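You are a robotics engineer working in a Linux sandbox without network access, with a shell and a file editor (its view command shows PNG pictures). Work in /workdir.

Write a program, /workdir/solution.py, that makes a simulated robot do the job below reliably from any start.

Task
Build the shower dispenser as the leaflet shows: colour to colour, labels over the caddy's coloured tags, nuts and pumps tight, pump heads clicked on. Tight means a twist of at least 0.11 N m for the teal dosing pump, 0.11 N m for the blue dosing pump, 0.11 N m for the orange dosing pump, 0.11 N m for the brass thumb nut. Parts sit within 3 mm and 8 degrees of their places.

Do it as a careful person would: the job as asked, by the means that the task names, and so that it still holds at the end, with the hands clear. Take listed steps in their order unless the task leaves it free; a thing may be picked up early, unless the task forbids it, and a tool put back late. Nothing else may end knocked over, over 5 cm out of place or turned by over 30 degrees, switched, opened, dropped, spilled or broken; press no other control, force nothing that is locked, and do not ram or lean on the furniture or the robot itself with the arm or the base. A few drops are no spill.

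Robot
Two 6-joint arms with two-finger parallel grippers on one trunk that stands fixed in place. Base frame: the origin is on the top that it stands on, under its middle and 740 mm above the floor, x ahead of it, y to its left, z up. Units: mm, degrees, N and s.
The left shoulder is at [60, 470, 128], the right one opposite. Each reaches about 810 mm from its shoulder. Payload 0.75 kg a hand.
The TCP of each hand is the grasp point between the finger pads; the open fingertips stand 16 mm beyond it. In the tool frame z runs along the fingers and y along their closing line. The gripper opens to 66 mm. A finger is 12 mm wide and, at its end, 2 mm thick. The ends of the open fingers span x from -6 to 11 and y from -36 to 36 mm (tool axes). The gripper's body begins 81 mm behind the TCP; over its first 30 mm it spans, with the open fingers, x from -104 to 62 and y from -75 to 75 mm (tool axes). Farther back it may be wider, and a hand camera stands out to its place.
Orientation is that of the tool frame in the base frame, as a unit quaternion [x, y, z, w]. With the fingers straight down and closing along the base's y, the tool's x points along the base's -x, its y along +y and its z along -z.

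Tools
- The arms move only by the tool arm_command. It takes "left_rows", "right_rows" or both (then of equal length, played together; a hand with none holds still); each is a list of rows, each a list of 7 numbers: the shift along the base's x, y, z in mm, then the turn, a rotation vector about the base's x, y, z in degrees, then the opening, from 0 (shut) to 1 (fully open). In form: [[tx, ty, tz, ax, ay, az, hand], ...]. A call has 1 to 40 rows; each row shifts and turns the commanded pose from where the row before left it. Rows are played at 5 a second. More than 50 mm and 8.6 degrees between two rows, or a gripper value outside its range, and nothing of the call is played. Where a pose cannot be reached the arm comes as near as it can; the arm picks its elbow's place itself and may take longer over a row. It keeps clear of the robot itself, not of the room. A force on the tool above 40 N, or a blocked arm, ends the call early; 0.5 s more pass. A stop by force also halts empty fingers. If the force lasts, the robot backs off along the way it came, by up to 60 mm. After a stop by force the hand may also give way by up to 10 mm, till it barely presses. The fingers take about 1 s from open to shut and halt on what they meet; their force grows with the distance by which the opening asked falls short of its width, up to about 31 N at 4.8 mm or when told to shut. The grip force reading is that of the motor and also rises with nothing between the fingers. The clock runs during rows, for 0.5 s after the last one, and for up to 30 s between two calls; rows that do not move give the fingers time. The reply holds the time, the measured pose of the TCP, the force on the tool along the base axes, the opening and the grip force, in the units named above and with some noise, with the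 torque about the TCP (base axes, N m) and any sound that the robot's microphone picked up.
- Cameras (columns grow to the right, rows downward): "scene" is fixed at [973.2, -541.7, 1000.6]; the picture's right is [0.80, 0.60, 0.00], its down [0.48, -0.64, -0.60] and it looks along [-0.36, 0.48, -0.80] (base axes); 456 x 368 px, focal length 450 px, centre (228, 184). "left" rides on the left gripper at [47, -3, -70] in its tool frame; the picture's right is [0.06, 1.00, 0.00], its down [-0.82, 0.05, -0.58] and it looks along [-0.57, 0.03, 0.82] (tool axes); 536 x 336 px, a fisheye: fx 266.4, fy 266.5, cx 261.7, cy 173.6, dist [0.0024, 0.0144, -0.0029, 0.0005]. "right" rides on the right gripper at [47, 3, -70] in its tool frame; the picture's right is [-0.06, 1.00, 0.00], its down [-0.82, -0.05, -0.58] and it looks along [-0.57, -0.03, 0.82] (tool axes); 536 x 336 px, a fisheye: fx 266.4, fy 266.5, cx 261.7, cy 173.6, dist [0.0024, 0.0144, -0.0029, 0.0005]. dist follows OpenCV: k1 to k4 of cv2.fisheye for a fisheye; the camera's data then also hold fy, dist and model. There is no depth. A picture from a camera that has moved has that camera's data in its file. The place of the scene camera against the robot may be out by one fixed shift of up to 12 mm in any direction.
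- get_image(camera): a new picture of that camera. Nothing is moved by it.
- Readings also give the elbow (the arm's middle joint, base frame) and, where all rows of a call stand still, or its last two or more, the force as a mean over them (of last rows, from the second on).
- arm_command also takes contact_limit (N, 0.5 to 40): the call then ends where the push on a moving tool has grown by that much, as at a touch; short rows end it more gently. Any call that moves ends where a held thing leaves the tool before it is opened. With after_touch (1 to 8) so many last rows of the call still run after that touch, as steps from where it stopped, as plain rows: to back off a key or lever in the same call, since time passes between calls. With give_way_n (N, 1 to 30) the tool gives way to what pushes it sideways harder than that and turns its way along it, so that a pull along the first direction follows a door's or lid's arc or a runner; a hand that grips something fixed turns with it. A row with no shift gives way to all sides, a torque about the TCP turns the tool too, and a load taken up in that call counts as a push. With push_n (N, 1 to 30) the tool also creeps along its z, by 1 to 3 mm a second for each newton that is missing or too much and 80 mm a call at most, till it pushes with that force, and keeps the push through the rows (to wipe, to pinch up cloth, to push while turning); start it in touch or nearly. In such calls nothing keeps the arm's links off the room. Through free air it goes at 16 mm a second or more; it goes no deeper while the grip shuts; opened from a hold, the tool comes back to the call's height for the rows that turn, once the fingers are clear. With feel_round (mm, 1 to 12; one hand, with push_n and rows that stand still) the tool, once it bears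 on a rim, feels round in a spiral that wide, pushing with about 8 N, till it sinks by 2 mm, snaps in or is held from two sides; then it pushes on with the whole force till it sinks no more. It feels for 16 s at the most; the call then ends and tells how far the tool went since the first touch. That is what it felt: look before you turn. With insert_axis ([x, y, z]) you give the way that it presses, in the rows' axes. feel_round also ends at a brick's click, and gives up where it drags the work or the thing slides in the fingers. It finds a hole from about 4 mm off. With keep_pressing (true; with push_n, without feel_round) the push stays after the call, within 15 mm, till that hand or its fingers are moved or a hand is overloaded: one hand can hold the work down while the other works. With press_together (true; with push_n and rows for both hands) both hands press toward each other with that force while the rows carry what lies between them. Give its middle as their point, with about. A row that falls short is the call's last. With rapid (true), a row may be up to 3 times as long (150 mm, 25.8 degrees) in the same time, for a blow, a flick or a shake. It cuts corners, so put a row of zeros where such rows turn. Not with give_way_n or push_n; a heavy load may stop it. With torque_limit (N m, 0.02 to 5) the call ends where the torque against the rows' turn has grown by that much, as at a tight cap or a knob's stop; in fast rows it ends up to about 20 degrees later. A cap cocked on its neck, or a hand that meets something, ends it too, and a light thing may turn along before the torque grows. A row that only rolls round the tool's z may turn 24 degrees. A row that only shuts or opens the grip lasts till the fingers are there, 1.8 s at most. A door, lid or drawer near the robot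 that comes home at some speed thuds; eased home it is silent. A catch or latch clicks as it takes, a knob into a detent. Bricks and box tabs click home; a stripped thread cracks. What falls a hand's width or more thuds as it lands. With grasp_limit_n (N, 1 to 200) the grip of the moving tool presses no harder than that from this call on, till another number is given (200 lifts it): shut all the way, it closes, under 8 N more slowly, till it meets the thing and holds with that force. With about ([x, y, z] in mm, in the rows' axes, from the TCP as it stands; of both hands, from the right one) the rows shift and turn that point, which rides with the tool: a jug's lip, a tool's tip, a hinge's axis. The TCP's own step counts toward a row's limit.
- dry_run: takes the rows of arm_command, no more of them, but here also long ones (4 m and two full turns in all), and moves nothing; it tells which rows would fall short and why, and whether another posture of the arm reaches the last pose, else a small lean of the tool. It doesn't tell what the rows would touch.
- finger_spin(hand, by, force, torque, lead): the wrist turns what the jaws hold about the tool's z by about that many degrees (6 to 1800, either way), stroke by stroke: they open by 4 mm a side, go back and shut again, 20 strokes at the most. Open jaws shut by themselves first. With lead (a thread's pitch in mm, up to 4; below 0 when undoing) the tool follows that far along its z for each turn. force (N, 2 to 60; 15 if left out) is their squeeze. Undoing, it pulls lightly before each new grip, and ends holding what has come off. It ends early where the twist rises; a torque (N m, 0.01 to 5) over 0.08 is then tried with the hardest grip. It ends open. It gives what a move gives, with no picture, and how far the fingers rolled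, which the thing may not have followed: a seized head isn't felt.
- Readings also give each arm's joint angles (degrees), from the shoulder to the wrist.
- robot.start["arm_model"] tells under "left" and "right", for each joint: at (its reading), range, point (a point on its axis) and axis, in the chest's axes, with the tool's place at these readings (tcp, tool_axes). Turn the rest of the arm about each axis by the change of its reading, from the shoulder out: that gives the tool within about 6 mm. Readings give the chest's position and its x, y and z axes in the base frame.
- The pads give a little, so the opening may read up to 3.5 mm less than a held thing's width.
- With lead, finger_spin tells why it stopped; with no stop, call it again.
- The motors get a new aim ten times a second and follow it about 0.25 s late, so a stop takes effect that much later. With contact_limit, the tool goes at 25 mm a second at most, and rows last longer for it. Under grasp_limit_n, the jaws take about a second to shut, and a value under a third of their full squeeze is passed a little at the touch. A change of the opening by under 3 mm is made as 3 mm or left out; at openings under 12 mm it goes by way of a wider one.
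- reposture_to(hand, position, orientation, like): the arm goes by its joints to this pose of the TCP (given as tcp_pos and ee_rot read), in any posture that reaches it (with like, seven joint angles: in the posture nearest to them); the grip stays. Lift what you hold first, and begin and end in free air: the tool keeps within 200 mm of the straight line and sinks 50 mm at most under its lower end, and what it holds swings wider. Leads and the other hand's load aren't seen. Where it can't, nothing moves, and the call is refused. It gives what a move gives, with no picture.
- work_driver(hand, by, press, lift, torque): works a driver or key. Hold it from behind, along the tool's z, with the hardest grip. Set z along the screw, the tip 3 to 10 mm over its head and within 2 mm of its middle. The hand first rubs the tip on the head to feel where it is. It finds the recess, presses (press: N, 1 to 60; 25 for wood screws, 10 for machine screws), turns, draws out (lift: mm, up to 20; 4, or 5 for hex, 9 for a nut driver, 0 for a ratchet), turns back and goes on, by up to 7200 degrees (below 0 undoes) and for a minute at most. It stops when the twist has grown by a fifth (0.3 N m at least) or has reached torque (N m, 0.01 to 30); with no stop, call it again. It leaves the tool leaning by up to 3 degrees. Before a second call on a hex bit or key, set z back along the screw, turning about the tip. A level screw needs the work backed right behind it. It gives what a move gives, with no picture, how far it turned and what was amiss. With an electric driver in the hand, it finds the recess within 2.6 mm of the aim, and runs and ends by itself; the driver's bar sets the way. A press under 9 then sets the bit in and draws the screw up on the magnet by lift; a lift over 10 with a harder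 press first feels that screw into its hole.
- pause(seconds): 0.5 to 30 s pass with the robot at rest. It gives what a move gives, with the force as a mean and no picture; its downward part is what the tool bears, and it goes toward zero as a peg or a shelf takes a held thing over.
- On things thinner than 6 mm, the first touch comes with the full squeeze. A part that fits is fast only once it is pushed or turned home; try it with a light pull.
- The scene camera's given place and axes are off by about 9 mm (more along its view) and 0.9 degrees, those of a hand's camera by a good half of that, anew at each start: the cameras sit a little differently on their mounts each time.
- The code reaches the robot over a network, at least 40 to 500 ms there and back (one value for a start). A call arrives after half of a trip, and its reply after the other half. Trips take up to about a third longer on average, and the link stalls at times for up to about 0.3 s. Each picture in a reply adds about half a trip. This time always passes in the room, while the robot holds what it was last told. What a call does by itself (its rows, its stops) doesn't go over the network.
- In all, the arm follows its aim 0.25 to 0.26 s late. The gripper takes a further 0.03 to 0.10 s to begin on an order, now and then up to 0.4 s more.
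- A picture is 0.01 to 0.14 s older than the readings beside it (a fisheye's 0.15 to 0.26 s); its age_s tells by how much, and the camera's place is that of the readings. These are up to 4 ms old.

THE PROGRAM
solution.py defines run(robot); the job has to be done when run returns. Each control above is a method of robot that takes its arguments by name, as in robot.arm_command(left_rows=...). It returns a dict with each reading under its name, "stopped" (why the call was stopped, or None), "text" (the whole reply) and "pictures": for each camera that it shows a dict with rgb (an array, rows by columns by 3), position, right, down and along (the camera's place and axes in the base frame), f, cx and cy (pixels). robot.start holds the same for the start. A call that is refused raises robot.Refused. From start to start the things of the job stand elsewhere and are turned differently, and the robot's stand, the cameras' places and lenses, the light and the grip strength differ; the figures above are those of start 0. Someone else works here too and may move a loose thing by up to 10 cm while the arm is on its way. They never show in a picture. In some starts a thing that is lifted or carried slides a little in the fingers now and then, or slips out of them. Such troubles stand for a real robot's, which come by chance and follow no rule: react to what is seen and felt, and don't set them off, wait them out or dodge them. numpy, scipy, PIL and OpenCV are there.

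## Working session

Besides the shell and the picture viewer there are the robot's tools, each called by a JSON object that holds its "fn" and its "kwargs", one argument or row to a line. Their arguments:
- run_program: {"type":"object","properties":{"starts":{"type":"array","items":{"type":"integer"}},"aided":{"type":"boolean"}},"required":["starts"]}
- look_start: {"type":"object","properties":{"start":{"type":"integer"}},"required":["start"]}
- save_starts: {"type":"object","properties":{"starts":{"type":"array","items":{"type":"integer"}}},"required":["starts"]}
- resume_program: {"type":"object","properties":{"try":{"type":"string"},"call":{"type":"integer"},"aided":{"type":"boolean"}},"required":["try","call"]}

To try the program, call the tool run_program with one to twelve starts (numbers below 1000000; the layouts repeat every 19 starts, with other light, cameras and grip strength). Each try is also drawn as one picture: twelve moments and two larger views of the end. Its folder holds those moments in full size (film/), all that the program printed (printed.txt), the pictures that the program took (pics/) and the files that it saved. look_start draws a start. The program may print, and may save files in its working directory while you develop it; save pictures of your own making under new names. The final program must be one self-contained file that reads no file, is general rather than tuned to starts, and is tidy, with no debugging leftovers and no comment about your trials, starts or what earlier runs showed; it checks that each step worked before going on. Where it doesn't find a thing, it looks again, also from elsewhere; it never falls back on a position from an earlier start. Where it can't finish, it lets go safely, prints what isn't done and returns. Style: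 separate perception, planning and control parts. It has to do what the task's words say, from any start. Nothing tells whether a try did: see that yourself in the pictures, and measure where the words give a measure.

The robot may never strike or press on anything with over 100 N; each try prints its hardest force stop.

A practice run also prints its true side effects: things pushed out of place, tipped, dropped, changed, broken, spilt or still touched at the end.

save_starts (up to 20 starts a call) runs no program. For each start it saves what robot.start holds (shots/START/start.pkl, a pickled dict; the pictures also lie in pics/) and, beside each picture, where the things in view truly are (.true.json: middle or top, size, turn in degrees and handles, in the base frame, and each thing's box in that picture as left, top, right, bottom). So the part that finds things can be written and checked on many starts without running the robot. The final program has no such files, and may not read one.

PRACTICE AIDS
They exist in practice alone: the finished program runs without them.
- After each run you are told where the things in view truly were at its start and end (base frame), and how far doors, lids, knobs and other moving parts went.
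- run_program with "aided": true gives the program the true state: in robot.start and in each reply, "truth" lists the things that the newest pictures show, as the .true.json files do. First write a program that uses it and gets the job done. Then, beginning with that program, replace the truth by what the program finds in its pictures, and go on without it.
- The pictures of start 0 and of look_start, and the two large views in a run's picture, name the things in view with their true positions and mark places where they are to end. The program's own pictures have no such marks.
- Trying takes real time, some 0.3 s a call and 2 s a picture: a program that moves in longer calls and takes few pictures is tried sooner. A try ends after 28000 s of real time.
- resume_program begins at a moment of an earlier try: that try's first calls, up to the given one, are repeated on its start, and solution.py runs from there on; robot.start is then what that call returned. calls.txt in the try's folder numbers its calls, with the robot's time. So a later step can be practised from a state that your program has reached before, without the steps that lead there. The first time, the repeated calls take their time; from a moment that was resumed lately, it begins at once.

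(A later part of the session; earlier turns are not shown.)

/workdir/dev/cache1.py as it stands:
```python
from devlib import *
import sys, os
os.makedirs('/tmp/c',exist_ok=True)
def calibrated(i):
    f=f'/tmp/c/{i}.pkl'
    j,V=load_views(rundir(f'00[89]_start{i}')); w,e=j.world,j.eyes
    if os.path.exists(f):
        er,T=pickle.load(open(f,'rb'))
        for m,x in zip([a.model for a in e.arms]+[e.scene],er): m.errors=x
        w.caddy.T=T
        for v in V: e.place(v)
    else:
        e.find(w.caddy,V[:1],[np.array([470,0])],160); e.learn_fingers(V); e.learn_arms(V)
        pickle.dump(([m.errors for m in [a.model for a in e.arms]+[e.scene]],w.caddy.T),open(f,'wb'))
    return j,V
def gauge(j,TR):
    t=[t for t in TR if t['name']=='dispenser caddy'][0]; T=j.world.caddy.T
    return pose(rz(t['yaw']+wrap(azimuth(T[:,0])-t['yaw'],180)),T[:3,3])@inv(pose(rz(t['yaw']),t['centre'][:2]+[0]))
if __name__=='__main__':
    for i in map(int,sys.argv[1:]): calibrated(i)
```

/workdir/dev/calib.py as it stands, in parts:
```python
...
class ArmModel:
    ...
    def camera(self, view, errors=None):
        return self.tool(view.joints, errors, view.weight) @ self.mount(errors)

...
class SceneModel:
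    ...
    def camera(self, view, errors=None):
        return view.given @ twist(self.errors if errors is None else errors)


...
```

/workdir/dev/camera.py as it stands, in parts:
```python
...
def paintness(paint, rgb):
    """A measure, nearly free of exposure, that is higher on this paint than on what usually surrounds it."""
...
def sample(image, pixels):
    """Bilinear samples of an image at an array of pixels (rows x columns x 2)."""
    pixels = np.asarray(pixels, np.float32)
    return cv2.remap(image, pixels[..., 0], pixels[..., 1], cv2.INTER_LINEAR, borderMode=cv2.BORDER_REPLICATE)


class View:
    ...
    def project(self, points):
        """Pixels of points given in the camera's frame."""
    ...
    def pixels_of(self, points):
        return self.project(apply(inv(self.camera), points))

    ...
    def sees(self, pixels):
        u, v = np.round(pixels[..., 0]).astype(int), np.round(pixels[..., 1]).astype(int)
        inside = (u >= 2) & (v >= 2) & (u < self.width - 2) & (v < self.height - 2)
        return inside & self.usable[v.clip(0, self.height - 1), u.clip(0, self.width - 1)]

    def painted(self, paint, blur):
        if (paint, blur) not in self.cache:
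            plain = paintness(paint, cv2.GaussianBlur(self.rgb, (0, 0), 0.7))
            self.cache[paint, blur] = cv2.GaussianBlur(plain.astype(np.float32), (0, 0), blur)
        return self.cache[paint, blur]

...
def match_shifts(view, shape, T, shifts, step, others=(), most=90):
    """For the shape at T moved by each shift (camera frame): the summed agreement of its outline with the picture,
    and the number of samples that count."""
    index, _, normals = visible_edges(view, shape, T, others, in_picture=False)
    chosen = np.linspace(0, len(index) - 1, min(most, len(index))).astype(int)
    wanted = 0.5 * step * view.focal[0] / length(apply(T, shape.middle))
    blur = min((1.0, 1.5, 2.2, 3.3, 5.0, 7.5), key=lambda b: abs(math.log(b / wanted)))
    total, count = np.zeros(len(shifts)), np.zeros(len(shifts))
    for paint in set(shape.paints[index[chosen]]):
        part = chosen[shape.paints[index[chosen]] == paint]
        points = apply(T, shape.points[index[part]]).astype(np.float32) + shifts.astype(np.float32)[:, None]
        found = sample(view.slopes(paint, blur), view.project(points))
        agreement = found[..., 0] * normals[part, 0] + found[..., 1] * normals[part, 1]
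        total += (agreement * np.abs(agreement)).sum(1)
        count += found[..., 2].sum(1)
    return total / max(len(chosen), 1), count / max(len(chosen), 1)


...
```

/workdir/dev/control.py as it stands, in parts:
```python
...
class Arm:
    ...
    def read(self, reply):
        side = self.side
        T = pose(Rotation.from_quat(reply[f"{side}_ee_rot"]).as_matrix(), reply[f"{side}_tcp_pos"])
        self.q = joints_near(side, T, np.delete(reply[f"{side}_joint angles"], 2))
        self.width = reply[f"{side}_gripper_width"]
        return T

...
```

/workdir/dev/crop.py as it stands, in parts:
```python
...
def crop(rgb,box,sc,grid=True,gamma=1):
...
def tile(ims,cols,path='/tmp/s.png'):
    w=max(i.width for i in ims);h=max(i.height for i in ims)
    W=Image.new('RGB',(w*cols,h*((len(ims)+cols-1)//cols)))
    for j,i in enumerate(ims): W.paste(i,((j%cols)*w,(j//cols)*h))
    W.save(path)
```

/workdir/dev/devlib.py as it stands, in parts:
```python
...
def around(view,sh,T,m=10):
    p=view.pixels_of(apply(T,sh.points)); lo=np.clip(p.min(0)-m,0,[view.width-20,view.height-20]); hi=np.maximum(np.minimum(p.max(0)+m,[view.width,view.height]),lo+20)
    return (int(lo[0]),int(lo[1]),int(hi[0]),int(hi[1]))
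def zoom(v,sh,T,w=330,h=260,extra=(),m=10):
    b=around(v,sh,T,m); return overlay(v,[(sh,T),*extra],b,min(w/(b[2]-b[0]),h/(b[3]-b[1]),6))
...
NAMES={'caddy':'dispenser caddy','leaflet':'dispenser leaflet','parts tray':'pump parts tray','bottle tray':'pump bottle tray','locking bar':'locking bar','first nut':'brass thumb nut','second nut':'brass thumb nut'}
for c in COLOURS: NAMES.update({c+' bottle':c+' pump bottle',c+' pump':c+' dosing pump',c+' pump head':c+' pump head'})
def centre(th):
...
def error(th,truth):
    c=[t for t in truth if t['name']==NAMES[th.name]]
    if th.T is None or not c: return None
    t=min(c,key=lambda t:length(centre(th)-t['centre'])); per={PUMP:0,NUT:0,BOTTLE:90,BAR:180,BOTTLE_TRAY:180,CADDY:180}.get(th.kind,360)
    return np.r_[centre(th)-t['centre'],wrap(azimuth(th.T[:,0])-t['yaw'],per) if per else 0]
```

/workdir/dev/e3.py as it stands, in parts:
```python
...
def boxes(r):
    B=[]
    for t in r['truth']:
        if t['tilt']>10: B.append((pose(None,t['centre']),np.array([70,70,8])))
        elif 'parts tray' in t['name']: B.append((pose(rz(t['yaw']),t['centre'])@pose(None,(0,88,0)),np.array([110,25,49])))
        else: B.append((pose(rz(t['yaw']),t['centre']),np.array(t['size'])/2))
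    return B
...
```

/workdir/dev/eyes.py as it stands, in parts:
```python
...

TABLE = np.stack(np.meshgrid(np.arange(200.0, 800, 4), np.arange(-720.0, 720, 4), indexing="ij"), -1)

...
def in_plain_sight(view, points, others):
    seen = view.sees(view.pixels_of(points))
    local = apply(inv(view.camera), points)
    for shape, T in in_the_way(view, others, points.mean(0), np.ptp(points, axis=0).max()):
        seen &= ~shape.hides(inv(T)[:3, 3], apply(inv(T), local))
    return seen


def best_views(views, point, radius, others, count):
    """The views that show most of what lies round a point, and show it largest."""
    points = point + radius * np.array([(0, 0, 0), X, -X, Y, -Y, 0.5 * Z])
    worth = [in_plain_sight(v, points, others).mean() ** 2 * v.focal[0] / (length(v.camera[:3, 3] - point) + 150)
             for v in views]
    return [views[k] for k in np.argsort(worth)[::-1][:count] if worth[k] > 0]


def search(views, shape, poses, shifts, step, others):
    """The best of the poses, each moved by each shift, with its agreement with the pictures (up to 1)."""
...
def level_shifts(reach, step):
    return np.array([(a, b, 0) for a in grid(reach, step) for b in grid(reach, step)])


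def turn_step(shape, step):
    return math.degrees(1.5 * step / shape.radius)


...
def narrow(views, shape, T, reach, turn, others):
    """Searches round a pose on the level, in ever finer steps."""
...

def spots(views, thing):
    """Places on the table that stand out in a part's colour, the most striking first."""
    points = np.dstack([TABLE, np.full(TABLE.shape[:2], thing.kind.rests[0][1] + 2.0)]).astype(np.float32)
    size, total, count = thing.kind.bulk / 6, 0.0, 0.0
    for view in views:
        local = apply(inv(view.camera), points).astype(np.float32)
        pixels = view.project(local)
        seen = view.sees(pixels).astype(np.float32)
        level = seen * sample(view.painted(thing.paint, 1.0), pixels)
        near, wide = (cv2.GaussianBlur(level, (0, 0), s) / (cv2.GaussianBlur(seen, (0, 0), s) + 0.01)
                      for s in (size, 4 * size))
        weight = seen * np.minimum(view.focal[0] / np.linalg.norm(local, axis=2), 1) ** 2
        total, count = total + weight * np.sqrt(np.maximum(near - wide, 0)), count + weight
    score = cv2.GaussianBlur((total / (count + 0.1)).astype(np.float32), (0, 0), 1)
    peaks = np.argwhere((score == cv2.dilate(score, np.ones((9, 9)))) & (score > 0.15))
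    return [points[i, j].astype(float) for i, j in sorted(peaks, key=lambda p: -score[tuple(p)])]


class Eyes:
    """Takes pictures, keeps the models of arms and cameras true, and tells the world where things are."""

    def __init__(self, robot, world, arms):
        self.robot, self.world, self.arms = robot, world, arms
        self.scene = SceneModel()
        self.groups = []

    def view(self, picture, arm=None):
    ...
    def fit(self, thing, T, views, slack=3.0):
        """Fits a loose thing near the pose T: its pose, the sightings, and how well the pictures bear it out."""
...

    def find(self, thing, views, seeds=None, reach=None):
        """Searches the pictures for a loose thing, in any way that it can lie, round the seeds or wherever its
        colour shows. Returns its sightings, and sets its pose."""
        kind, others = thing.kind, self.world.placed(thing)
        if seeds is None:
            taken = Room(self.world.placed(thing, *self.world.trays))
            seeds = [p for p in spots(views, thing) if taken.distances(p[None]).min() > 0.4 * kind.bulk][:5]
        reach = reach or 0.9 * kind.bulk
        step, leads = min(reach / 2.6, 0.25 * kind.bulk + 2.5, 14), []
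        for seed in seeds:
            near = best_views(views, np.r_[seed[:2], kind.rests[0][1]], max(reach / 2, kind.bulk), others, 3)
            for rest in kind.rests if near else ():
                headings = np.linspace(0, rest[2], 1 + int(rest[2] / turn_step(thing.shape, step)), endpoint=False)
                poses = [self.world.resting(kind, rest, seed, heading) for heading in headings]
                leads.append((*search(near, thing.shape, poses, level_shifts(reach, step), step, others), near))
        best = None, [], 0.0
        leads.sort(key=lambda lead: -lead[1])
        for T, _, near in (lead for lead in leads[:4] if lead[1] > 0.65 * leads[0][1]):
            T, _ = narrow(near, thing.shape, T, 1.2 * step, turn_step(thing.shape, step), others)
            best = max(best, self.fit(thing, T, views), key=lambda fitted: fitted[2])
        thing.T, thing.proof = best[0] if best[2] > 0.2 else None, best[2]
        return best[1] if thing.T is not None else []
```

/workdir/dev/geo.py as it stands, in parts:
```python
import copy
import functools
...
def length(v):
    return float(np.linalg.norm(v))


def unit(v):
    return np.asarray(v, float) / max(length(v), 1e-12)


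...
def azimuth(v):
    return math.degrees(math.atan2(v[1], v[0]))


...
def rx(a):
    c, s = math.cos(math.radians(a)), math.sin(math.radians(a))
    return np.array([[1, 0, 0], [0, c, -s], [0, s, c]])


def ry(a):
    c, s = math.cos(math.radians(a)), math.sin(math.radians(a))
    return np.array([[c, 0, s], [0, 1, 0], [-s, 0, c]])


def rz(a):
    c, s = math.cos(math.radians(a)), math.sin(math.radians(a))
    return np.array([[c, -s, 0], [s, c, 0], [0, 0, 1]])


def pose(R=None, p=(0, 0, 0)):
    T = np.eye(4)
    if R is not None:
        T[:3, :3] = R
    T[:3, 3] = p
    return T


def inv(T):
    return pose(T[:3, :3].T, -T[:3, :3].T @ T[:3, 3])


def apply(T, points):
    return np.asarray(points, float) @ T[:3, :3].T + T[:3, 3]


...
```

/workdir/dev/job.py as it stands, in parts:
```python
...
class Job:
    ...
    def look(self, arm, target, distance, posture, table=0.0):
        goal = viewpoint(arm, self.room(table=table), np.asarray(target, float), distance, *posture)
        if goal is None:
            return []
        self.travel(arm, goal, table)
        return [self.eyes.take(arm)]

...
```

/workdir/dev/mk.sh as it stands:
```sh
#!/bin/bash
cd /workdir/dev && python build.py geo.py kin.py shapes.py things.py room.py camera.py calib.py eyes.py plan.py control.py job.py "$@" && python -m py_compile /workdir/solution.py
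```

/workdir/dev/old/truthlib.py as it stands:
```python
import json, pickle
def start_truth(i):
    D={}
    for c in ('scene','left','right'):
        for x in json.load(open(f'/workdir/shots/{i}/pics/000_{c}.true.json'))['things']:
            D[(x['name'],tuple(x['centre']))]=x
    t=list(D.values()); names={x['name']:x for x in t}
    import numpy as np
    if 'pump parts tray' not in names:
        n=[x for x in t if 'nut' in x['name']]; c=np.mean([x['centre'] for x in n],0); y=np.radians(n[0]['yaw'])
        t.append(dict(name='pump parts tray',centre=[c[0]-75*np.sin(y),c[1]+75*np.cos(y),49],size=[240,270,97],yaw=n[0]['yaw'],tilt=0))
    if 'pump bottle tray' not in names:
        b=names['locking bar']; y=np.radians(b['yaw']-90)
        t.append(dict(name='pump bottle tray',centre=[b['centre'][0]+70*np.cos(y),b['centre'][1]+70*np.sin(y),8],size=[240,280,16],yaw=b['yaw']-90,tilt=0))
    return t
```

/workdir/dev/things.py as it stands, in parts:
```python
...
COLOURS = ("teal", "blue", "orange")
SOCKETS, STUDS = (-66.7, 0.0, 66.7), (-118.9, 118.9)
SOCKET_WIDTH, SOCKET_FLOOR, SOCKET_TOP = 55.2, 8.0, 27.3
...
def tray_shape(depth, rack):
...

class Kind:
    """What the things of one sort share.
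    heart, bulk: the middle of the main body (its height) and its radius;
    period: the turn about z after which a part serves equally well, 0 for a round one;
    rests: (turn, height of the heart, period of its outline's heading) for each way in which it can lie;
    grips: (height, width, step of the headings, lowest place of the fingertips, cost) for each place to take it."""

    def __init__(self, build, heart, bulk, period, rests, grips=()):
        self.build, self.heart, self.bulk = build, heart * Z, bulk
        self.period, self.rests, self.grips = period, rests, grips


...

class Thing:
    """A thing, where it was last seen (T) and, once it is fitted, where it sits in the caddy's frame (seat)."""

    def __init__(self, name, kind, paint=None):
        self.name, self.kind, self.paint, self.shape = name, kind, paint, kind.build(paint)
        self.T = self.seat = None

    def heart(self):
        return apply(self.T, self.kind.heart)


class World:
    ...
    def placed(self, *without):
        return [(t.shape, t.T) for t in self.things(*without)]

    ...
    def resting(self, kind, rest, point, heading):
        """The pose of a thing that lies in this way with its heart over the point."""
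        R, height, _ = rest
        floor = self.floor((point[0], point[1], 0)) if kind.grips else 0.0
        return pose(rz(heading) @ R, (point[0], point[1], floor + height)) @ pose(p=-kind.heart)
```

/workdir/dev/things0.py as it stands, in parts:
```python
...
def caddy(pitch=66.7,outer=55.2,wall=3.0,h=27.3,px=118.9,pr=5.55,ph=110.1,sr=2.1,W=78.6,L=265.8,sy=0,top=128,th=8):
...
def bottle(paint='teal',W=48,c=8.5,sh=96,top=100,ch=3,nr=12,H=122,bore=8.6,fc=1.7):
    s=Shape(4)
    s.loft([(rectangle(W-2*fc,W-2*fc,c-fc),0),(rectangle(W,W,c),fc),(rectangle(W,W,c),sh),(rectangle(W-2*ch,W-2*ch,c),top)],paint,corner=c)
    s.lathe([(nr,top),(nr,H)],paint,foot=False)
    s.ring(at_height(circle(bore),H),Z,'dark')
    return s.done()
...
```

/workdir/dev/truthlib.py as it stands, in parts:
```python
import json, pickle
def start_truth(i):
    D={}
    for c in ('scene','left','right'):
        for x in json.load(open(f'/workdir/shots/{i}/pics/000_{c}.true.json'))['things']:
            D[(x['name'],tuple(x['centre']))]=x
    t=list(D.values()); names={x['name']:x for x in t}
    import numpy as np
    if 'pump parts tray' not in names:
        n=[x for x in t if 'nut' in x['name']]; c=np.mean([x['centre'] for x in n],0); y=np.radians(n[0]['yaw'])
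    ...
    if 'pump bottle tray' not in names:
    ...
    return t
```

```bash
cd /workdir/dev; export OMP_NUM_THREADS=1; python - <<'E'
import re
s=open('camera.py').read()
s=s.replace("""        total += (agreement * np.abs(agreement)).sum(1)
""","""        across = found[..., 0] * normals[part, 1] - found[..., 1] * normals[part, 0]
        total += (agreement ** 2 - across ** 2 if paint == "metal" else agreement * np.abs(agreement)).sum(1)
""")
open('camera.py','w').write(s)
s=open('eyes.py').read()
i=s.index("    def find(self")
s=s[:i]+'''    def leads(self, thing, views, seeds, reach):
        """The best fit of a loose thing round each promising seed, in any way that it can lie."""
        kind, others = thing.kind, self.world.placed(thing)
        step, rough, fits = min(reach / 2.6, 0.25 * kind.bulk + 2.5, 14), [], []
        for seed in seeds:
            near = best_views(views, np.r_[seed[:2], kind.rests[0].height], max(reach / 2, kind.bulk), others, 3)
            for rest in kind.rests if near else ():
                headings = np.linspace(0, rest.period, 1 + int(rest.period / turn_step(thing.shape, step)), endpoint=False)
                poses = [self.world.resting(kind, rest, seed, heading) for heading in headings]
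                T, score = search(near, thing.shape, poses, level_shifts(reach, step), step, others)
                rough.append((score * rest.odds, T, near, rest))
        rough.sort(key=lambda lead: -lead[0])
        for _, T, near, rest in (lead for lead in rough[:7] if lead[0] > 0.5 * rough[0][0]):
            T, _ = narrow(near, thing.shape, T, 1.2 * step, turn_step(thing.shape, step), others)
            T, seen, proof = self.fit(thing, T, views)
            fits.append((proof * rest.odds, T, seen))
        return fits

    def find(self, things, views, seeds=None, reach=None):
        """Searches the pictures for loose things, round the seeds or wherever their colours show, and gives each
        place to the thing that fits it best. Things that are not found are left without a pose."""
        fits = []
        for thing in things:
            thing.T, thing.proof = None, 0.0
        for thing in things:
            starts = seeds
            if seeds is None:
                starts = [p for p in spots(views, thing) if not self.world.taken(p, 0.4 * thing.kind.bulk)][:7]
            fits += [(*fit, thing) for fit in self.leads(thing, views, starts, reach or 0.9 * thing.kind.bulk)]
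        for proof, T, seen, thing in sorted(fits, key=lambda fit: -fit[0]):
            heart = apply(T, thing.kind.heart)
            if thing.T is None and proof > 0.2 and not (thing.kind.grips and self.world.taken(heart, 0.4 * thing.kind.bulk)):
                thing.T, thing.seen, thing.proof = T, seen, proof
'''
s=s.replace("thing.kind.rests[0][1] + 2.0","thing.kind.rests[0].height + 2.0")
open('eyes.py','w').write(s)
s=open('things.py').read()
i=s.index("class Kind:"); k=s.index("class Thing:")
s=s[:i]+'''# A way to lie: the turn from upright, the height of the heart, the period of the outline's heading, and how likely it is.
Rest = collections.namedtuple("Rest", "turn height period odds")
# A place to take a thing: its height and width, the headings of the tool, the lowest place for the fingertips, a cost.
Grip = collections.namedtuple("Grip", "height width headings lowest cost")


class Kind:
    """What the things of one sort share. The heart is the middle of the main body and bulk its radius; period is the
    turn about z after which a part serves equally well, 0 for a round one."""

    def __init__(self, build, heart, bulk, period, rests, grips=()):
        self.build, self.heart, self.bulk, self.period = build, heart * Z, bulk, period
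        self.rests, self.grips = [Rest(*rest) for rest in rests], [Grip(*grip) for grip in grips]


UPRIGHT, LYING, ALL_ROUND = np.eye(3), ry(-90), range(0, 360, 15)
CADDY = Kind(caddy_shape, 20, 40, 360, [(UPRIGHT, 20, 180, 1)])
LEAFLET = Kind(leaflet_shape, 130, 90, 360, [(UPRIGHT, 130, 360, 1)])
PARTS_TRAY = Kind(lambda _: tray_shape(266, True), 12, 90, 360, [(UPRIGHT, 12, 360, 1)])
BOTTLE_TRAY = Kind(lambda _: tray_shape(278, False), 12, 90, 180, [(UPRIGHT, 12, 180, 1)])
BOTTLE = Kind(bottle_shape, 55, 26, 360, [(UPRIGHT, 55, 90, 1), (LYING, 24, 360, 0.9)],
              [(115, 24, ALL_ROUND, 102.5, 0), (84, 48, range(0, 360, 90), 60, 6)])
BAR = Kind(bar_shape, 3, 22, 180, [(UPRIGHT, 15, 180, 1), (UPRIGHT, 3, 180, 0.9)],
           [(3, 44, (0, 180), -5, 0), (5, 44, (0, 180), 1.2, 25)])
NUT = Kind(nut_shape, 8, 12, 0, [(UPRIGHT, 8, 0, 1), (LYING, 12.8, 180, 0.8)], [(10, 25.6, ALL_ROUND, 2.5, 0)])
PUMP = Kind(pump_shape, 9, 15, 0, [(ry(tilt - 90), 16.5, 360, 1) for tilt in (0, 13, -13, -25)],
            [(9.5, 32.4, ALL_ROUND, -3, 0)])
HEAD = Kind(head_shape, 9, 11, 360,
            [(UPRIGHT, 9, 360, 1), (rx(180), 9, 360, 0.8)] + [(LYING @ rz(roll), 11.5, 360, 0.8) for roll in (-14, 194)],
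            [(11.5, 23, [side + off for side in (90, 270) for off in range(-30, 31, 15)], 3, 0)])


'''+s[k:]
s=s.replace("""        R, height, _ = rest
        floor = self.floor((point[0], point[1], 0)) if kind.grips else 0.0
        return pose(rz(heading) @ R, (point[0], point[1], floor + height)) @ pose(p=-kind.heart)""","""        floor = self.floor((point[0], point[1], 0)) if kind.grips else 0.0
        return pose(rz(heading) @ rest.turn, (point[0], point[1], floor + rest.height)) @ pose(p=-kind.heart)

    def taken(self, point, margin):
        \"\"\"Whether a point lies in the main body of a part that has been found.\"\"\"
        return any(np.all(np.abs(apply(inv(t.T), point) - t.shape.boxes[0, :3]) < t.shape.boxes[0, 3:6] + margin)
                   for t in self.parts if t.T is not None)""")
open('things.py','w').write(s)
s=open('geo.py').read().replace("import copy","import collections\nimport copy"); open('geo.py','w').write(s)
s=open('cache1.py').read().replace("e.find(w.caddy,","e.find([w.caddy],"); open('cache1.py','w').write(s)
E
cat > tp2.py <<'E'
from cache1 import *
for i in map(int,sys.argv[1:]):
    j,V=calibrated(i); w,e=j.world,j.eyes; TR=start_truth(i); G=gauge(j,TR); t0=time.time()
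    TR=[dict(t,centre=apply(G,t['centre']),yaw=t['yaw']+azimuth(G[:,0])) for t in TR]
    e.find([w.leaflet],V,[(190,0)],160); e.find([w.trays[0]],V,[(510,320)],130); e.find([w.trays[1]],V,[(510,-320)],130)
    e.find(w.bottles,V); e.find([w.bar],V,[(510,-400)],110); t1=time.time(); e.find(w.pumps+w.heads+w.nuts,V)
    out=''
    for th in [w.leaflet]+w.trays+w.parts:
        er=error(th,TR); bad=er is None or length(er[:3])>(5 if th.kind.grips else 12) or abs(er[3])>6
        out+=f" {'!!'+th.name+str(None if er is None else er.round()) if bad else ''}{th.proof*100:.0f}"
    print(i,out,round(t1-t0),round(time.time()-t1),flush=True)
E
(python tp2.py 0 1 2 3 4 5 6 7 8 > /tmp/a.txt 2>&1 & python tp2.py 9 10 11 12 13 14 15 16 17 18 >/tmp/b.txt 2>&1; wait); cat /tmp/a.txt /tmp/b.txt
```

```text
0  53 52 56 60 50 49 50 !!teal pump[ 2.  5. -1.  0.]37 54 62 65 49 50 78 75 8 24
1  45 54 57 66 58 56 38 56 55 56 70 40 52 67 66 7 25
2  54 52 52 57 54 51 49 53 51 !!orange pumpNone0 62 60 56 74 69 8 23
3  47 59 64 53 61 57 58 52 56 62 67 64 68 69 68 7 22
4  47 50 58 64 58 57 50 !!teal pump[-56.  27.  -0.   0.]32 67 64 71 73 64 74 69 7 19
5  50 43 47 68 52 63 53 !!teal pump[-4.  3. -2.  0.]61 !!blue pumpNone0 54 68 70 59 77 63 7 24
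6  31 58 63 56 57 50 51 54 65 67 73 62 70 78 76 7 18
7  53 55 54 63 68 56 60 47 69 68 65 68 67 77 76 7 21
8  55 59 60 68 57 59 57 52 66 66 75 70 68 81 73 7 17
9  50 57 57 63 61 62 58 59 !!blue pump[-3.  4. -1.  0.]65 54 66 69 59 79 61 8 19
10  37 57 63 65 60 62 57 48 58 39 68 43 59 68 64 7 23
11  53 55 43 59 59 55 40 !!teal pumpNone0 54 72 73 70 65 77 77 7 17
12  36 51 51 60 57 67 49 69 46 56 65 68 69 75 75 7 22
13  !!leaflet[-11. -58.  -0.  -0.]44 59 50 64 61 61 39 59 56 59 72 67 64 80 74 7 21
14  55 56 62 62 63 63 59 60 !!blue pump[ 1.  9. -5.  0.]36 73 65 62 64 79 69 8 21
15  50 54 54 61 60 61 55 57 58 51 69 64 70 75 74 8 21
16  52 49 58 61 59 61 45 64 52 63 70 66 68 69 64 8 22
17  59 43 54 61 52 48 50 65 52 69 71 64 61 81 78 7 22
18  54 52 58 64 65 65 53 60 54 62 65 57 71 80 78 7 24
```

```bash
cd /workdir/dev; export OMP_NUM_THREADS=1; cat > tb2.py <<'E'
from cache1 import *
ims=[]
for i,c in ((2,2),(5,1),(11,0),(4,0),(14,1)):
    j,V=calibrated(i); w=j.world; TR=start_truth(i); G=gauge(j,TR); t=[t for t in TR if t['name']==COLOURS[c]+' dosing pump'][0]
    print(i,t); p=apply(G,t['centre']); j.eyes.find([w.trays[0]],V,[(510,320)],130)
    for v in best_views(V,p,50,w.placed(),4):
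        u=v.pixels_of(p); r=85*v.focal[0]/length(v.camera[:3,3]-p); b=(int(u[0]-r),int(u[1]-r*.8),int(u[0]+r),int(u[1]+r*.8))
        ims.append(crop(v.rgb,b,220/(b[2]-b[0]),False,.8))
tile(ims,4)
E
python tb2.py
```

```text
2 {'name': 'orange dosing pump', 'centre': [376.0, 305.0, 19.0], 'size': [32.0, 32.0, 125.0], 'yaw': -168.0, 'tilt': 88, 'foot_top_z': [0.0, 37.0]}
5 {'name': 'blue dosing pump', 'centre': [370.0, 410.0, 19.0], 'size': [32.0, 32.0, 125.0], 'yaw': -162.0, 'tilt': 88, 'foot_top_z': [0.0, 37.0]}
11 {'name': 'teal dosing pump', 'centre': [403.0, 255.0, 19.0], 'size': [32.0, 32.0, 125.0], 'yaw': -22.0, 'tilt': 88, 'foot_top_z': [-5.0, 42.0], 'box': [457, 99, 506, 145]}
4 {'name': 'teal dosing pump', 'centre': [692.0, 209.0, 13.0], 'size': [32.0, 32.0, 125.0], 'yaw': 57.0, 'tilt': 85, 'foot_top_z': [-15.0, 41.0], 'box': [435, 231, 456, 252]}
14 {'name': 'blue dosing pump', 'centre': [340.0, 228.0, 19.0], 'size': [32.0, 32.0, 125.0], 'yaw': 178.0, 'tilt': 75, 'foot_top_z': [-14.0, 51.0], 'box': [460, 61, 492, 143]}
```

View /tmp/s.png

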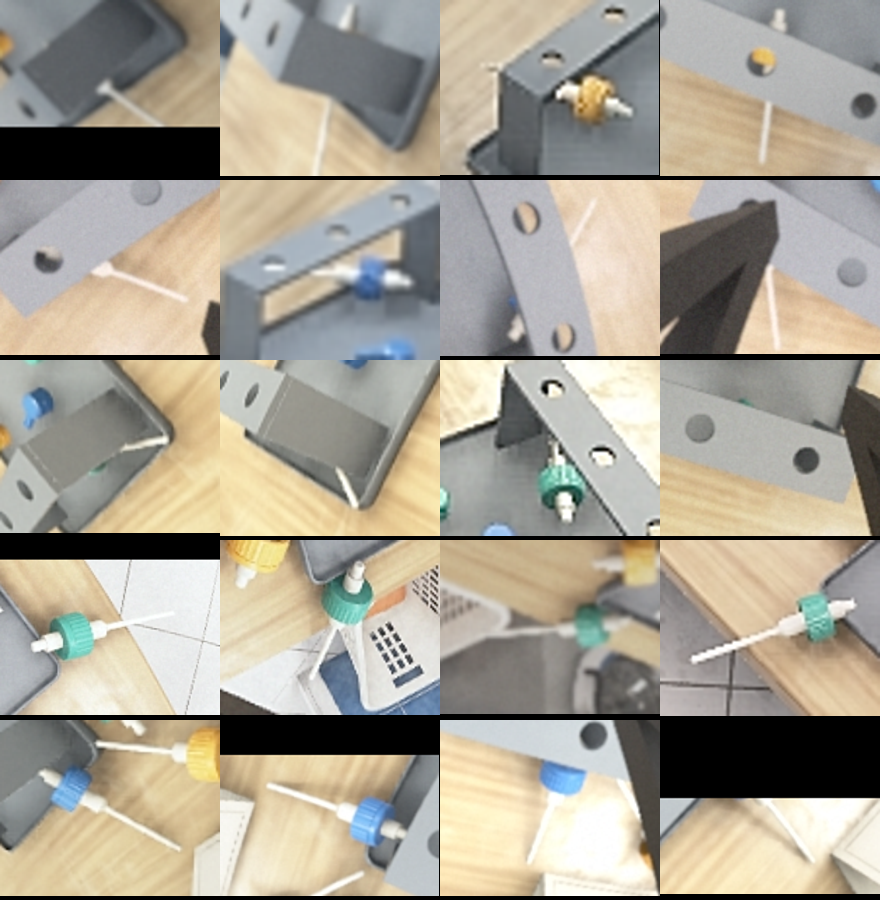

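```bash
cd /workdir/dev; export OMP_NUM_THREADS=1; python - <<'E'
from truthlib import *
import collections
c=collections.Counter()
for i in range(19):
    for t in start_truth(i):
        if 'dosing' in t['name']: c[t['tilt'],t['centre'][2]]+=1
print(sorted(c.items()))
s=open('eyes.py').read()
i=s.index("def spots("); k=s.index("class Eyes")
s=s[:i]+'''def spots(views, thing, others):
    """Places on the table that stand out in a part's colour, the most striking first."""
    points = np.dstack([TABLE, np.full(TABLE.shape[:2], thing.kind.rests[0].height + 2.0)]).astype(np.float32)
    size, total, count = thing.kind.bulk / 6, 0.0, 0.0
    for view in views:
        local = apply(inv(view.camera), points).astype(np.float32)
        pixels = view.project(local)
        seen = view.sees(pixels).astype(np.float32)
        level = seen * sample(view.painted(thing.paint, 1.0), pixels)
        near, wide = (cv2.GaussianBlur(level, (0, 0), s) / (cv2.GaussianBlur(seen, (0, 0), s) + 0.01)
                      for s in (size, 4 * size))
        weight = seen * np.minimum(view.focal[0] / np.linalg.norm(local, axis=2), 1) ** 2
        weight *= open_table(view, others, points[0, 0, 2])
        total, count = total + weight * np.sqrt(np.maximum(near - wide, 0)), count + weight
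    score = cv2.GaussianBlur((total / (count + 0.1)).astype(np.float32), (0, 0), 1)
    peaks = np.argwhere((score == cv2.dilate(score, np.ones((9, 9)))) & (score > 0.15))
    return [points[i, j].astype(float) for i, j in sorted(peaks, key=lambda p: -score[tuple(p)])]


'''+s[k:]
s=s.replace('''def spots(views''','''def open_table(view, others, height):
    """Where over the table, at that height, none of the placed shapes stands in the camera's way."""
    mask, eye = np.ones(TABLE.shape[:2], np.uint8), view.camera[:3, 3]
    for corners in (apply(T, outline) for shape, T in others for outline in shape.outlines):
        if corners[:, 2].max() > height + 10:
            rays = np.c_[corners[:, :2], corners[:, 2].clip(height, eye[2] - 20)] - eye
            shadow = eye[:2] + rays[:, :2] * (height - eye[2]) / rays[:, 2:]
            cells = np.round((shadow - TABLE[0, 0]) / CELL).astype(np.int32)
            cv2.fillConvexPoly(mask, cv2.convexHull(cells[:, ::-1].copy()), 0)
    return mask


def spots(views''')
s=s.replace("TABLE = np.stack(np.meshgrid(np.arange(200.0, 800, 4), np.arange(-720.0, 720, 4), indexing=\"ij\"), -1)","CELL = 4.0\nTABLE = np.stack(np.meshgrid(np.arange(200, 800, CELL), np.arange(-720, 720, CELL), indexing=\"ij\"), -1)")
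s=s.replace("spots(views, thing) if","spots(views, thing, self.world.placed()) if")
s=s.replace("""                starts = [p for p in spots(views, thing, self.world.placed()) if not self.world.taken(p, 0.4 * thing.kind.bulk)][:7]""","""                starts = spots(views, thing, self.world.placed())
                starts = [p for p in starts if not self.world.taken(p, 0.4 * thing.kind.bulk)][:7]""")
open('eyes.py','w').write(s)
E
cat > tp3.py <<'E'
from cache1 import *
for i in map(int,sys.argv[1:]):
    j,V=calibrated(i); w,e=j.world,j.eyes; TR=start_truth(i); G=gauge(j,TR); t0=time.time()
    TR=[dict(t,centre=apply(G,t['centre']),yaw=t['yaw']+azimuth(G[:,0])) for t in TR]
    e.find([w.trays[0]],V,[(510,320)],130); e.find(w.bottles,V); e.find(w.pumps,V)
    out=''
    for th in w.pumps:
        er=error(th,TR); t=[t for t in TR if t['name']==NAMES[th.name]][0]
        out+=' None' if er is None else f" | {er[:3].round()} p{th.proof*100:.0f} n{len(th.seen)} tilt {np.degrees(np.arcsin(th.T[2,2])):.0f}/{90-t['tilt']} h{th.heart()[2]:.0f}"
    print(i,out,flush=True)
E
(python tp3.py 0 1 2 3 4 5 6 7 8 > /tmp/a.txt 2>&1 & python tp3.py 9 10 11 12 13 14 15 16 17 18 >/tmp/b.txt 2>&1; wait); cat /tmp/a.txt /tmp/b.txt
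```

```text
[((67, 5.0), 1), ((75, 19.0), 1), ((77, 20.0), 1), ((85, 13.0), 1), ((86, 25.0), 1), ((87, 18.0), 1), ((88, 15.0), 32), ((88, 19.0), 11), ((89, 15.0), 4), ((90, 15.0), 2), ((90, 16.0), 1), ((95, 19.0), 1)]
0  | [ 2.  5. -1.] p37 n5 tilt 2/2 h15 | [-3. -0.  3.] p43 n3 tilt -23/4 h15 | [0. 1. 3.] p62 n5 tilt -0/2 h18
1  | [-0.  2. -0.] p56 n5 tilt 2/2 h16 | [ 0.  2. -1.] p55 n5 tilt 2/2 h15 | [-1.  1. -0.] p56 n5 tilt 1/1 h16
2  | [-1.  2.  0.] p53 n5 tilt 0/0 h16 | [-0.  2. -1.] p51 n5 tilt 2/2 h15 | [-1.  1.  1.] p58 n4 tilt 3/2 h22
3  | [ 0.  2. -1.] p52 n4 tilt 3/2 h16 | [-1.  2. -2.] p56 n5 tilt -0/1 h13 | [-0.  1. -0.] p62 n4 tilt 2/2 h16
4  | [-56.  27.  -0.] p32 n5 tilt -1/5 h12 | [-0.  2. -1.] p67 n5 tilt 2/2 h19 | [0. 1. 0.] p64 n5 tilt 2/2 h16
5  | [-4.  3. -2.] p61 n5 tilt 2/2 h18 | [-4.  2. -0.] p52 n5 tilt 2/2 h20 | [-1.  1. -1.] p54 n5 tilt 13/13 h26
6  | [-3.  1.  0.] p54 n3 tilt 2/2 h17 | [-4.  3. -1.] p65 n5 tilt 2/2 h15 | [-1.  2.  1.] p67 n5 tilt 2/2 h17
7  | [-4. -0.  2.] p47 n4 tilt -4/-5 h18 | [-2.  0.  2.] p69 n5 tilt 2/2 h18 | [-2.  2. -1.] p68 n5 tilt 2/2 h19
8  | [ 2. -1. -0.] p52 n5 tilt 1/2 h15 | [ 1.  2. -1.] p66 n5 tilt 2/2 h19 | [ 1.  1. -1.] p66 n5 tilt 2/2 h15
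9  | [-2.  4. -1.] p59 n5 tilt 2/2 h19 | [-3.  4. -1.] p65 n5 tilt 1/2 h15 | [-1.  3. -1.] p54 n5 tilt -0/0 h14
10  | [-1.  2.  0.] p48 n5 tilt 3/2 h17 | [-1.  0.  2.] p58 n5 tilt 2/2 h18 | [-1.  2. -0.] p39 n5 tilt 1/2 h15
11  | [-1.  1. -0.] p67 n4 tilt 2/2 h20 | [ 2.  1. -1.] p54 n5 tilt 1/2 h14 | [ 0.  3. -1.] p72 n5 tilt 2/2 h19
12  | [-0.  2. -2.] p69 n5 tilt 3/3 h18 | [-1.  1.  1.] p46 n5 tilt 23/23 h19 | [-2.  1. -1.] p56 n4 tilt 2/2 h15
13  | [-1.  3.  0.] p59 n5 tilt 1/2 h16 | [-0.  2.  0.] p56 n5 tilt 2/2 h16 | [-2.  1.  1.] p59 n5 tilt 3/2 h17
14  | [1. 1. 0.] p60 n5 tilt 2/2 h17 | [ 1.  9. -5.] p36 n3 tilt 15/15 h23 | [1. 1. 0.] p73 n5 tilt 2/2 h16
15  | [1. 3. 1.] p57 n5 tilt 1/2 h16 | [1. 1. 3.] p58 n5 tilt 2/2 h19 | [1. 1. 3.] p51 n5 tilt -2/0 h16
16  | [ 1.  4. -2.] p64 n5 tilt 2/2 h14 | [0. 2. 1.] p52 n5 tilt 2/2 h17 | [ 1.  2. -0.] p63 n5 tilt 2/2 h16
17  | [-3.  0.  0.] p65 n5 tilt 3/2 h17 | [-4.  2.  2.] p54 n5 tilt -1/1 h16 | [-1.  2. -1.] p69 n5 tilt 2/2 h19
18  | [-1.  1.  0.] p60 n5 tilt 2/1 h16 | [ 0.  1. -2.] p54 n5 tilt 3/2 h19 | [ 1.  1. -1.] p62 n5 tilt 2/2 h15
```

```bash
cd /workdir/dev; export OMP_NUM_THREADS=1; python - <<'E'
s=open('things.py').read()
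s=s.replace("""PUMP = Kind(pump_shape, 9, 15, 0, [(ry(tilt - 90), 16.5, 360, 1) for tilt in (0, 13, -13, -25)],
""","""PUMP = Kind(pump_shape, 9, 15, 0,
            [(ry(-88), 16.5, 360, 1)] + [(ry(tilt - 90), z, 360, 0.9) for tilt, z in ((14, 26), (20, 18), (-10, 17))],
""")
open('things.py','w').write(s)
E
cat > tb3.py <<'E'
from cache1 import *
ims=[]
for i,c in ((4,0),(0,1),(14,1)):
    j,V=calibrated(i); w=j.world; e=j.eyes; TR=start_truth(i); G=gauge(j,TR); t=[t for t in TR if t['name']==COLOURS[c]+' dosing pump'][0]
    e.find([w.trays[0]],V,[(510,320)],130); th=w.pumps[c]
    S=spots(V,th,w.placed())[:7]; print(apply(G,t['centre']),np.array(S)[:,:2].tolist())
    L=e.leads(th,V,S,13.5)
    for p,T,seen in L: print('  ',round(p,2),apply(T,9*Z).round(),T[:3,2],len(seen))
    T=max(L,key=lambda l:l[0])[1]
    for v in best_views(V,apply(T,9*Z),15,w.placed(),4): ims.append(zoom(v,th.shape,T,230,190,m=25))
tile(ims,4)
E
python tb3.py
```

```text
[690.43 207.73  13.  ] [[580.0, -264.0], [664.0, 220.0], [504.0, 252.0], [200.0, -84.0], [728.0, -580.0]]
   0.05 [504. 249.  15.] [-0.57  0.81 -0.13] 1
   0.28 [665. 222.  11.] [ 0.91 -0.42 -0.01] 5
   0.22 [666. 222.  11.] [ 0.91 -0.42  0.01] 5
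   0.46 [661. 222.  16.] [-0.91  0.4   0.09] 5
   0.46 [661. 222.  16.] [-0.91  0.4   0.09] 5
   0.0 [494. 249.  30.] [-0.72  0.65  0.24] 0
   0.0 [494. 250.  21.] [-0.73  0.66 -0.17] 0
[417.42 269.91  25.  ] [[516.0, -228.0], [388.0, 268.0], [476.0, 372.0], [796.0, -684.0], [544.0, -388.0], [580.0, -396.0]]
   0.44 [386. 264.  28.] [-0.96 -0.26  0.07] 5
   0.49 [386. 266.  26.] [-0.97 -0.24  0.06] 5
   0.48 [386. 263.  29.] [-0.96 -0.26  0.07] 5
   0.28 [384. 276.  18.] [-0.99 -0.13 -0.02] 4
[338.79 227.2   19.  ] [[516.0, -284.0], [372.0, 232.0], [508.0, 312.0], [764.0, -696.0], [552.0, -448.0], [360.0, -632.0]]
   0.54 [372. 231.  27.] [0.96 0.08 0.27] 5
   0.33 [371. 240.  22.] [0.96 0.09 0.26] 3
   0.34 [371. 240.  22.] [0.96 0.1  0.25] 3
   0.32 [370. 245.  19.] [0.95 0.3  0.13] 3
```

View /tmp/s.png

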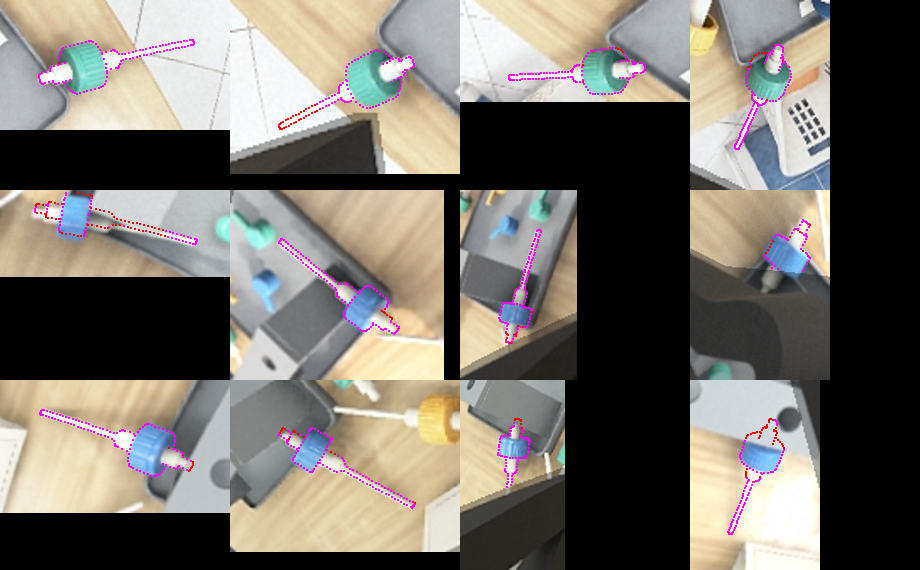

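```bash
cd /workdir/dev; export OMP_NUM_THREADS=1; python - <<'E'
s=open('eyes.py').read()
s=s.replace('''class Eyes:''','''def patch_colour(views, T, middle, width, height, others):
    """The colour of an upright patch that faces the -y of the pose T, and how many pixels of it the views show."""
    points = apply(T, [middle + a * X + b * Z for a in np.linspace(-0.5, 0.5, 7) * width
                       for b in np.linspace(-0.5, 0.5, 5) * height])
    colours, weights = [np.ones((1, 3))], [np.zeros(1)]
    for view in views:
        ray = view.camera[:3, 3] - points.mean(0)
        facing = -unit(ray) @ T[:3, 1]
        if facing > 0.2:
            seen = in_plain_sight(view, points, others)
            colours.append(sample(view.rgb, view.pixels_of(points)[None])[0])
            weights.append(seen * facing * width * height / len(points) * (view.focal[0] / length(ray)) ** 2)
    return np.vstack(colours), np.concatenate(weights)


def paint_level(paint, colours, weights):
    return paintness(paint, colours) @ weights / (weights.sum() + 20)


class Eyes:''')
s+='''
    def read_tags(self, views):
        """Turns the caddy's frame so that the tags are on its -y, and notes each colour's socket."""
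        world, options = self.world, []
        for T in (world.caddy.T, world.caddy.T @ pose(rz(180))):
            tags = [patch_colour(views, T, np.array([x, -SOCKET_WIDTH / 2, 17.5]), 34, 8, world.placed(world.caddy))
                    for x in SOCKETS]
            for order in itertools.permutations(COLOURS):
                options.append((sum(paint_level(paint, *tag) for paint, tag in zip(order, tags)), T, order))
        options.sort(key=lambda option: -option[0])
        (best, T, order), second = options[0], options[1][0]
        self.debug = best, second
        if best > 0.6 and best - second > 0.1:
            world.caddy.T, world.socket = T, dict(zip(order, SOCKETS))
        return bool(world.socket)

    def read_label(self, bottle, views):
        """Turns a bottle's frame so that its label is on its -y. Returns the faces' poses that need a better look."""
        faces, others = [bottle.T @ pose(rz(90 * k)) for k in range(4)], self.world.placed(bottle)
        patches = [patch_colour(views, T, np.array([0, -24, 57.0]), 24, 46, others) for T in faces]
        self.debug = [(round(paintness(bottle.paint, c) @ w / (w.sum() + 1e-9), 2), round(np.average(paintness(bottle.paint, c) < 0.25, weights=w + 1e-9), 2), int(w.sum())) for c, w in patches]
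'''
open('eyes.py','w').write(s)
E
cat > tp4.py <<'E'
from cache1 import *
for i in map(int,sys.argv[1:]):
    j,V=calibrated(i); w,e=j.world,j.eyes; TR=start_truth(i)
    e.find(w.bottles,V); e.read_tags(V); out=f'{np.round(e.debug,2)} {azimuth(w.caddy.T[:,0]):.0f} {"".join(c[0] for c in w.socket)}'
    for b in w.bottles:
        t=[t for t in TR if t['name']==NAMES[b.name]][0]; b.T=b.T@pose(rz(90*round((t['yaw']-azimuth(b.T[:,0]))/90)))
        e.read_label(b,V); out+=' |'+' '.join(f'{a*100:.0f}/{f*100:.0f}/{n//100}' for a,f,n in e.debug)
    print(i,out,flush=True)
E
(python tp4.py 0 1 2 3 4 5 6 7 8 > /tmp/a.txt 2>&1 & python tp4.py 9 10 11 12 13 14 15 16 17 18 >/tmp/b.txt 2>&1; wait); cat /tmp/a.txt /tmp/b.txt
```

```text
0 [0.5  0.19] 79  |35/23/0 60/0/15 53/1/12 0/97/0 |47/14/0 56/5/21 38/6/6 59/0/7 |3/100/0 65/1/16 6/100/1 79/0/8
1 [0.15 0.06] 77  |0/100/0 56/0/12 51/0/18 55/0/3 |0/100/0 60/0/21 46/2/9 73/0/2 |5/100/0 64/0/16 62/0/2 66/0/4
2 [0.4  0.16] 84  |28/34/0 62/0/22 54/2/17 50/11/2 |36/22/1 57/4/27 48/0/6 56/0/1 |5/100/0 71/0/17 0/100/0 64/0/4
3 [0.32 0.14] 90  |17/83/0 54/0/20 43/6/11 33/23/1 |41/6/0 60/1/32 46/5/7 55/0/0 |2/100/0 63/1/17 0/100/0 48/0/3
4 [0.43 0.19] 90  |16/63/0 63/0/23 53/5/10 29/25/0 |47/7/17 45/1/6 58/0/2 40/3/0 |7/100/0 74/0/15 0/100/0 65/0/4
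5 [0.41 0.16] 99  |26/54/0 58/3/14 55/5/15 50/7/2 |34/27/14 34/18/6 69/0/3 41/23/0 |4/100/1 70/0/10 0/100/0 57/0/4
6 [0.91 0.34] 103 tbo |22/69/0 65/0/9 45/17/4 0/100/0 |0/100/0 58/4/1 71/0/5 66/0/7 |1/100/3 72/0/2 0/100/0 43/0/2
7 [0.77 0.29] 107 tbo |27/49/0 58/0/11 57/1/10 42/12/1 |46/11/14 53/0/2 59/0/0 69/1/10 |6/100/0 67/1/18 58/0/1 59/0/5
8 [0.1 0.1] 77  |0/100/0 59/0/8 53/0/14 55/0/2 |22/71/0 54/0/18 35/15/12 58/0/1 |11/100/0 74/3/19 63/0/1 69/0/5
9 [0.02 0.02] 66  |16/80/0 58/0/22 57/0/15 47/14/2 |25/50/0 56/0/0 55/0/17 48/3/4 |5/100/0 63/0/16 0/100/0 61/0/5
10 [0.38 0.15] 92  |0/100/0 58/0/21 58/2/16 53/0/2 |46/11/16 64/3/7 64/0/3 49/0/0 |6/100/0 66/0/16 0/87/0 64/0/4
11 [0.11 0.11] 78  |0/100/0 58/0/16 58/3/10 47/11/2 |0/100/0 53/1/14 42/7/6 57/0/2 |15/97/0 75/0/12 0/100/0 70/0/4
12 [0.18 0.07] 91  |19/77/0 55/0/14 48/9/14 39/11/1 |28/37/0 55/7/0 64/0/12 61/0/7 |1/100/0 62/0/10 0/100/0 48/0/2
13 [0.88 0.33] 96 tbo |25/54/0 64/0/13 54/2/15 54/0/3 |42/0/0 63/0/17 48/2/8 60/0/3 |4/100/3 72/0/15 58/0/1 61/0/4
14 [0.47 0.2 ] 90  |22/66/0 62/0/18 54/3/10 58/7/3 |25/44/1 56/5/18 47/0/6 64/0/1 |11/100/1 70/0/15 0/100/0 69/0/5
15 [0.5 0.2] 95  |25/51/0 61/0/15 50/4/10 53/4/2 |45/3/0 57/2/12 48/9/5 66/0/3 |7/100/1 69/0/10 0/100/0 61/0/4
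16 [0.73 0.26] 102 tbo |0/100/0 59/0/13 53/3/19 59/0/2 |0/100/0 62/1/26 43/4/13 66/0/2 |0/100/0 69/0/21 0/96/0 66/0/4
17 [0.67 0.24] 86 tbo |31/40/0 63/0/5 61/0/13 55/3/2 |44/9/1 57/0/16 39/7/6 50/0/2 |4/100/0 71/0/21 48/27/4 79/0/4
18 [0.7  0.29] 98 tbo |34/23/0 63/0/29 58/2/12 0/97/0 |48/6/4 67/0/0 66/1/11 59/1/11 |14/98/1 69/0/12 0/100/0 64/0/4
```

```bash
cd /workdir/dev; export OMP_NUM_THREADS=1; cat > tb4.py <<'E'
from cache1 import *
ims=[]
for i,c in ((4,1),(5,1),(7,1),(10,1),(6,2),(13,2),(18,1),(17,0)):
    j,V=calibrated(i); w=j.world; e=j.eyes; TR=start_truth(i); e.find(w.bottles,V); b=w.bottles[c]
    t=[t for t in TR if t['name']==NAMES[b.name]][0]; b.T=b.T@pose(rz(90*round((t['yaw']-azimuth(b.T[:,0]))/90)))
    p=apply(b.T,(0,-24,57)); v=max(V,key=lambda v:patch_colour([v],b.T,np.array([0,-24,57.]),24,46,w.placed(b))[1].sum())
    bx=around(v,b.shape,b.T,4); ims.append(crop(v.rgb,bx,min(200/(bx[2]-bx[0]),220/(bx[3]-bx[1])),False,1))
tile(ims,4)
E
python tb4.py
```

```text
(no output)
```

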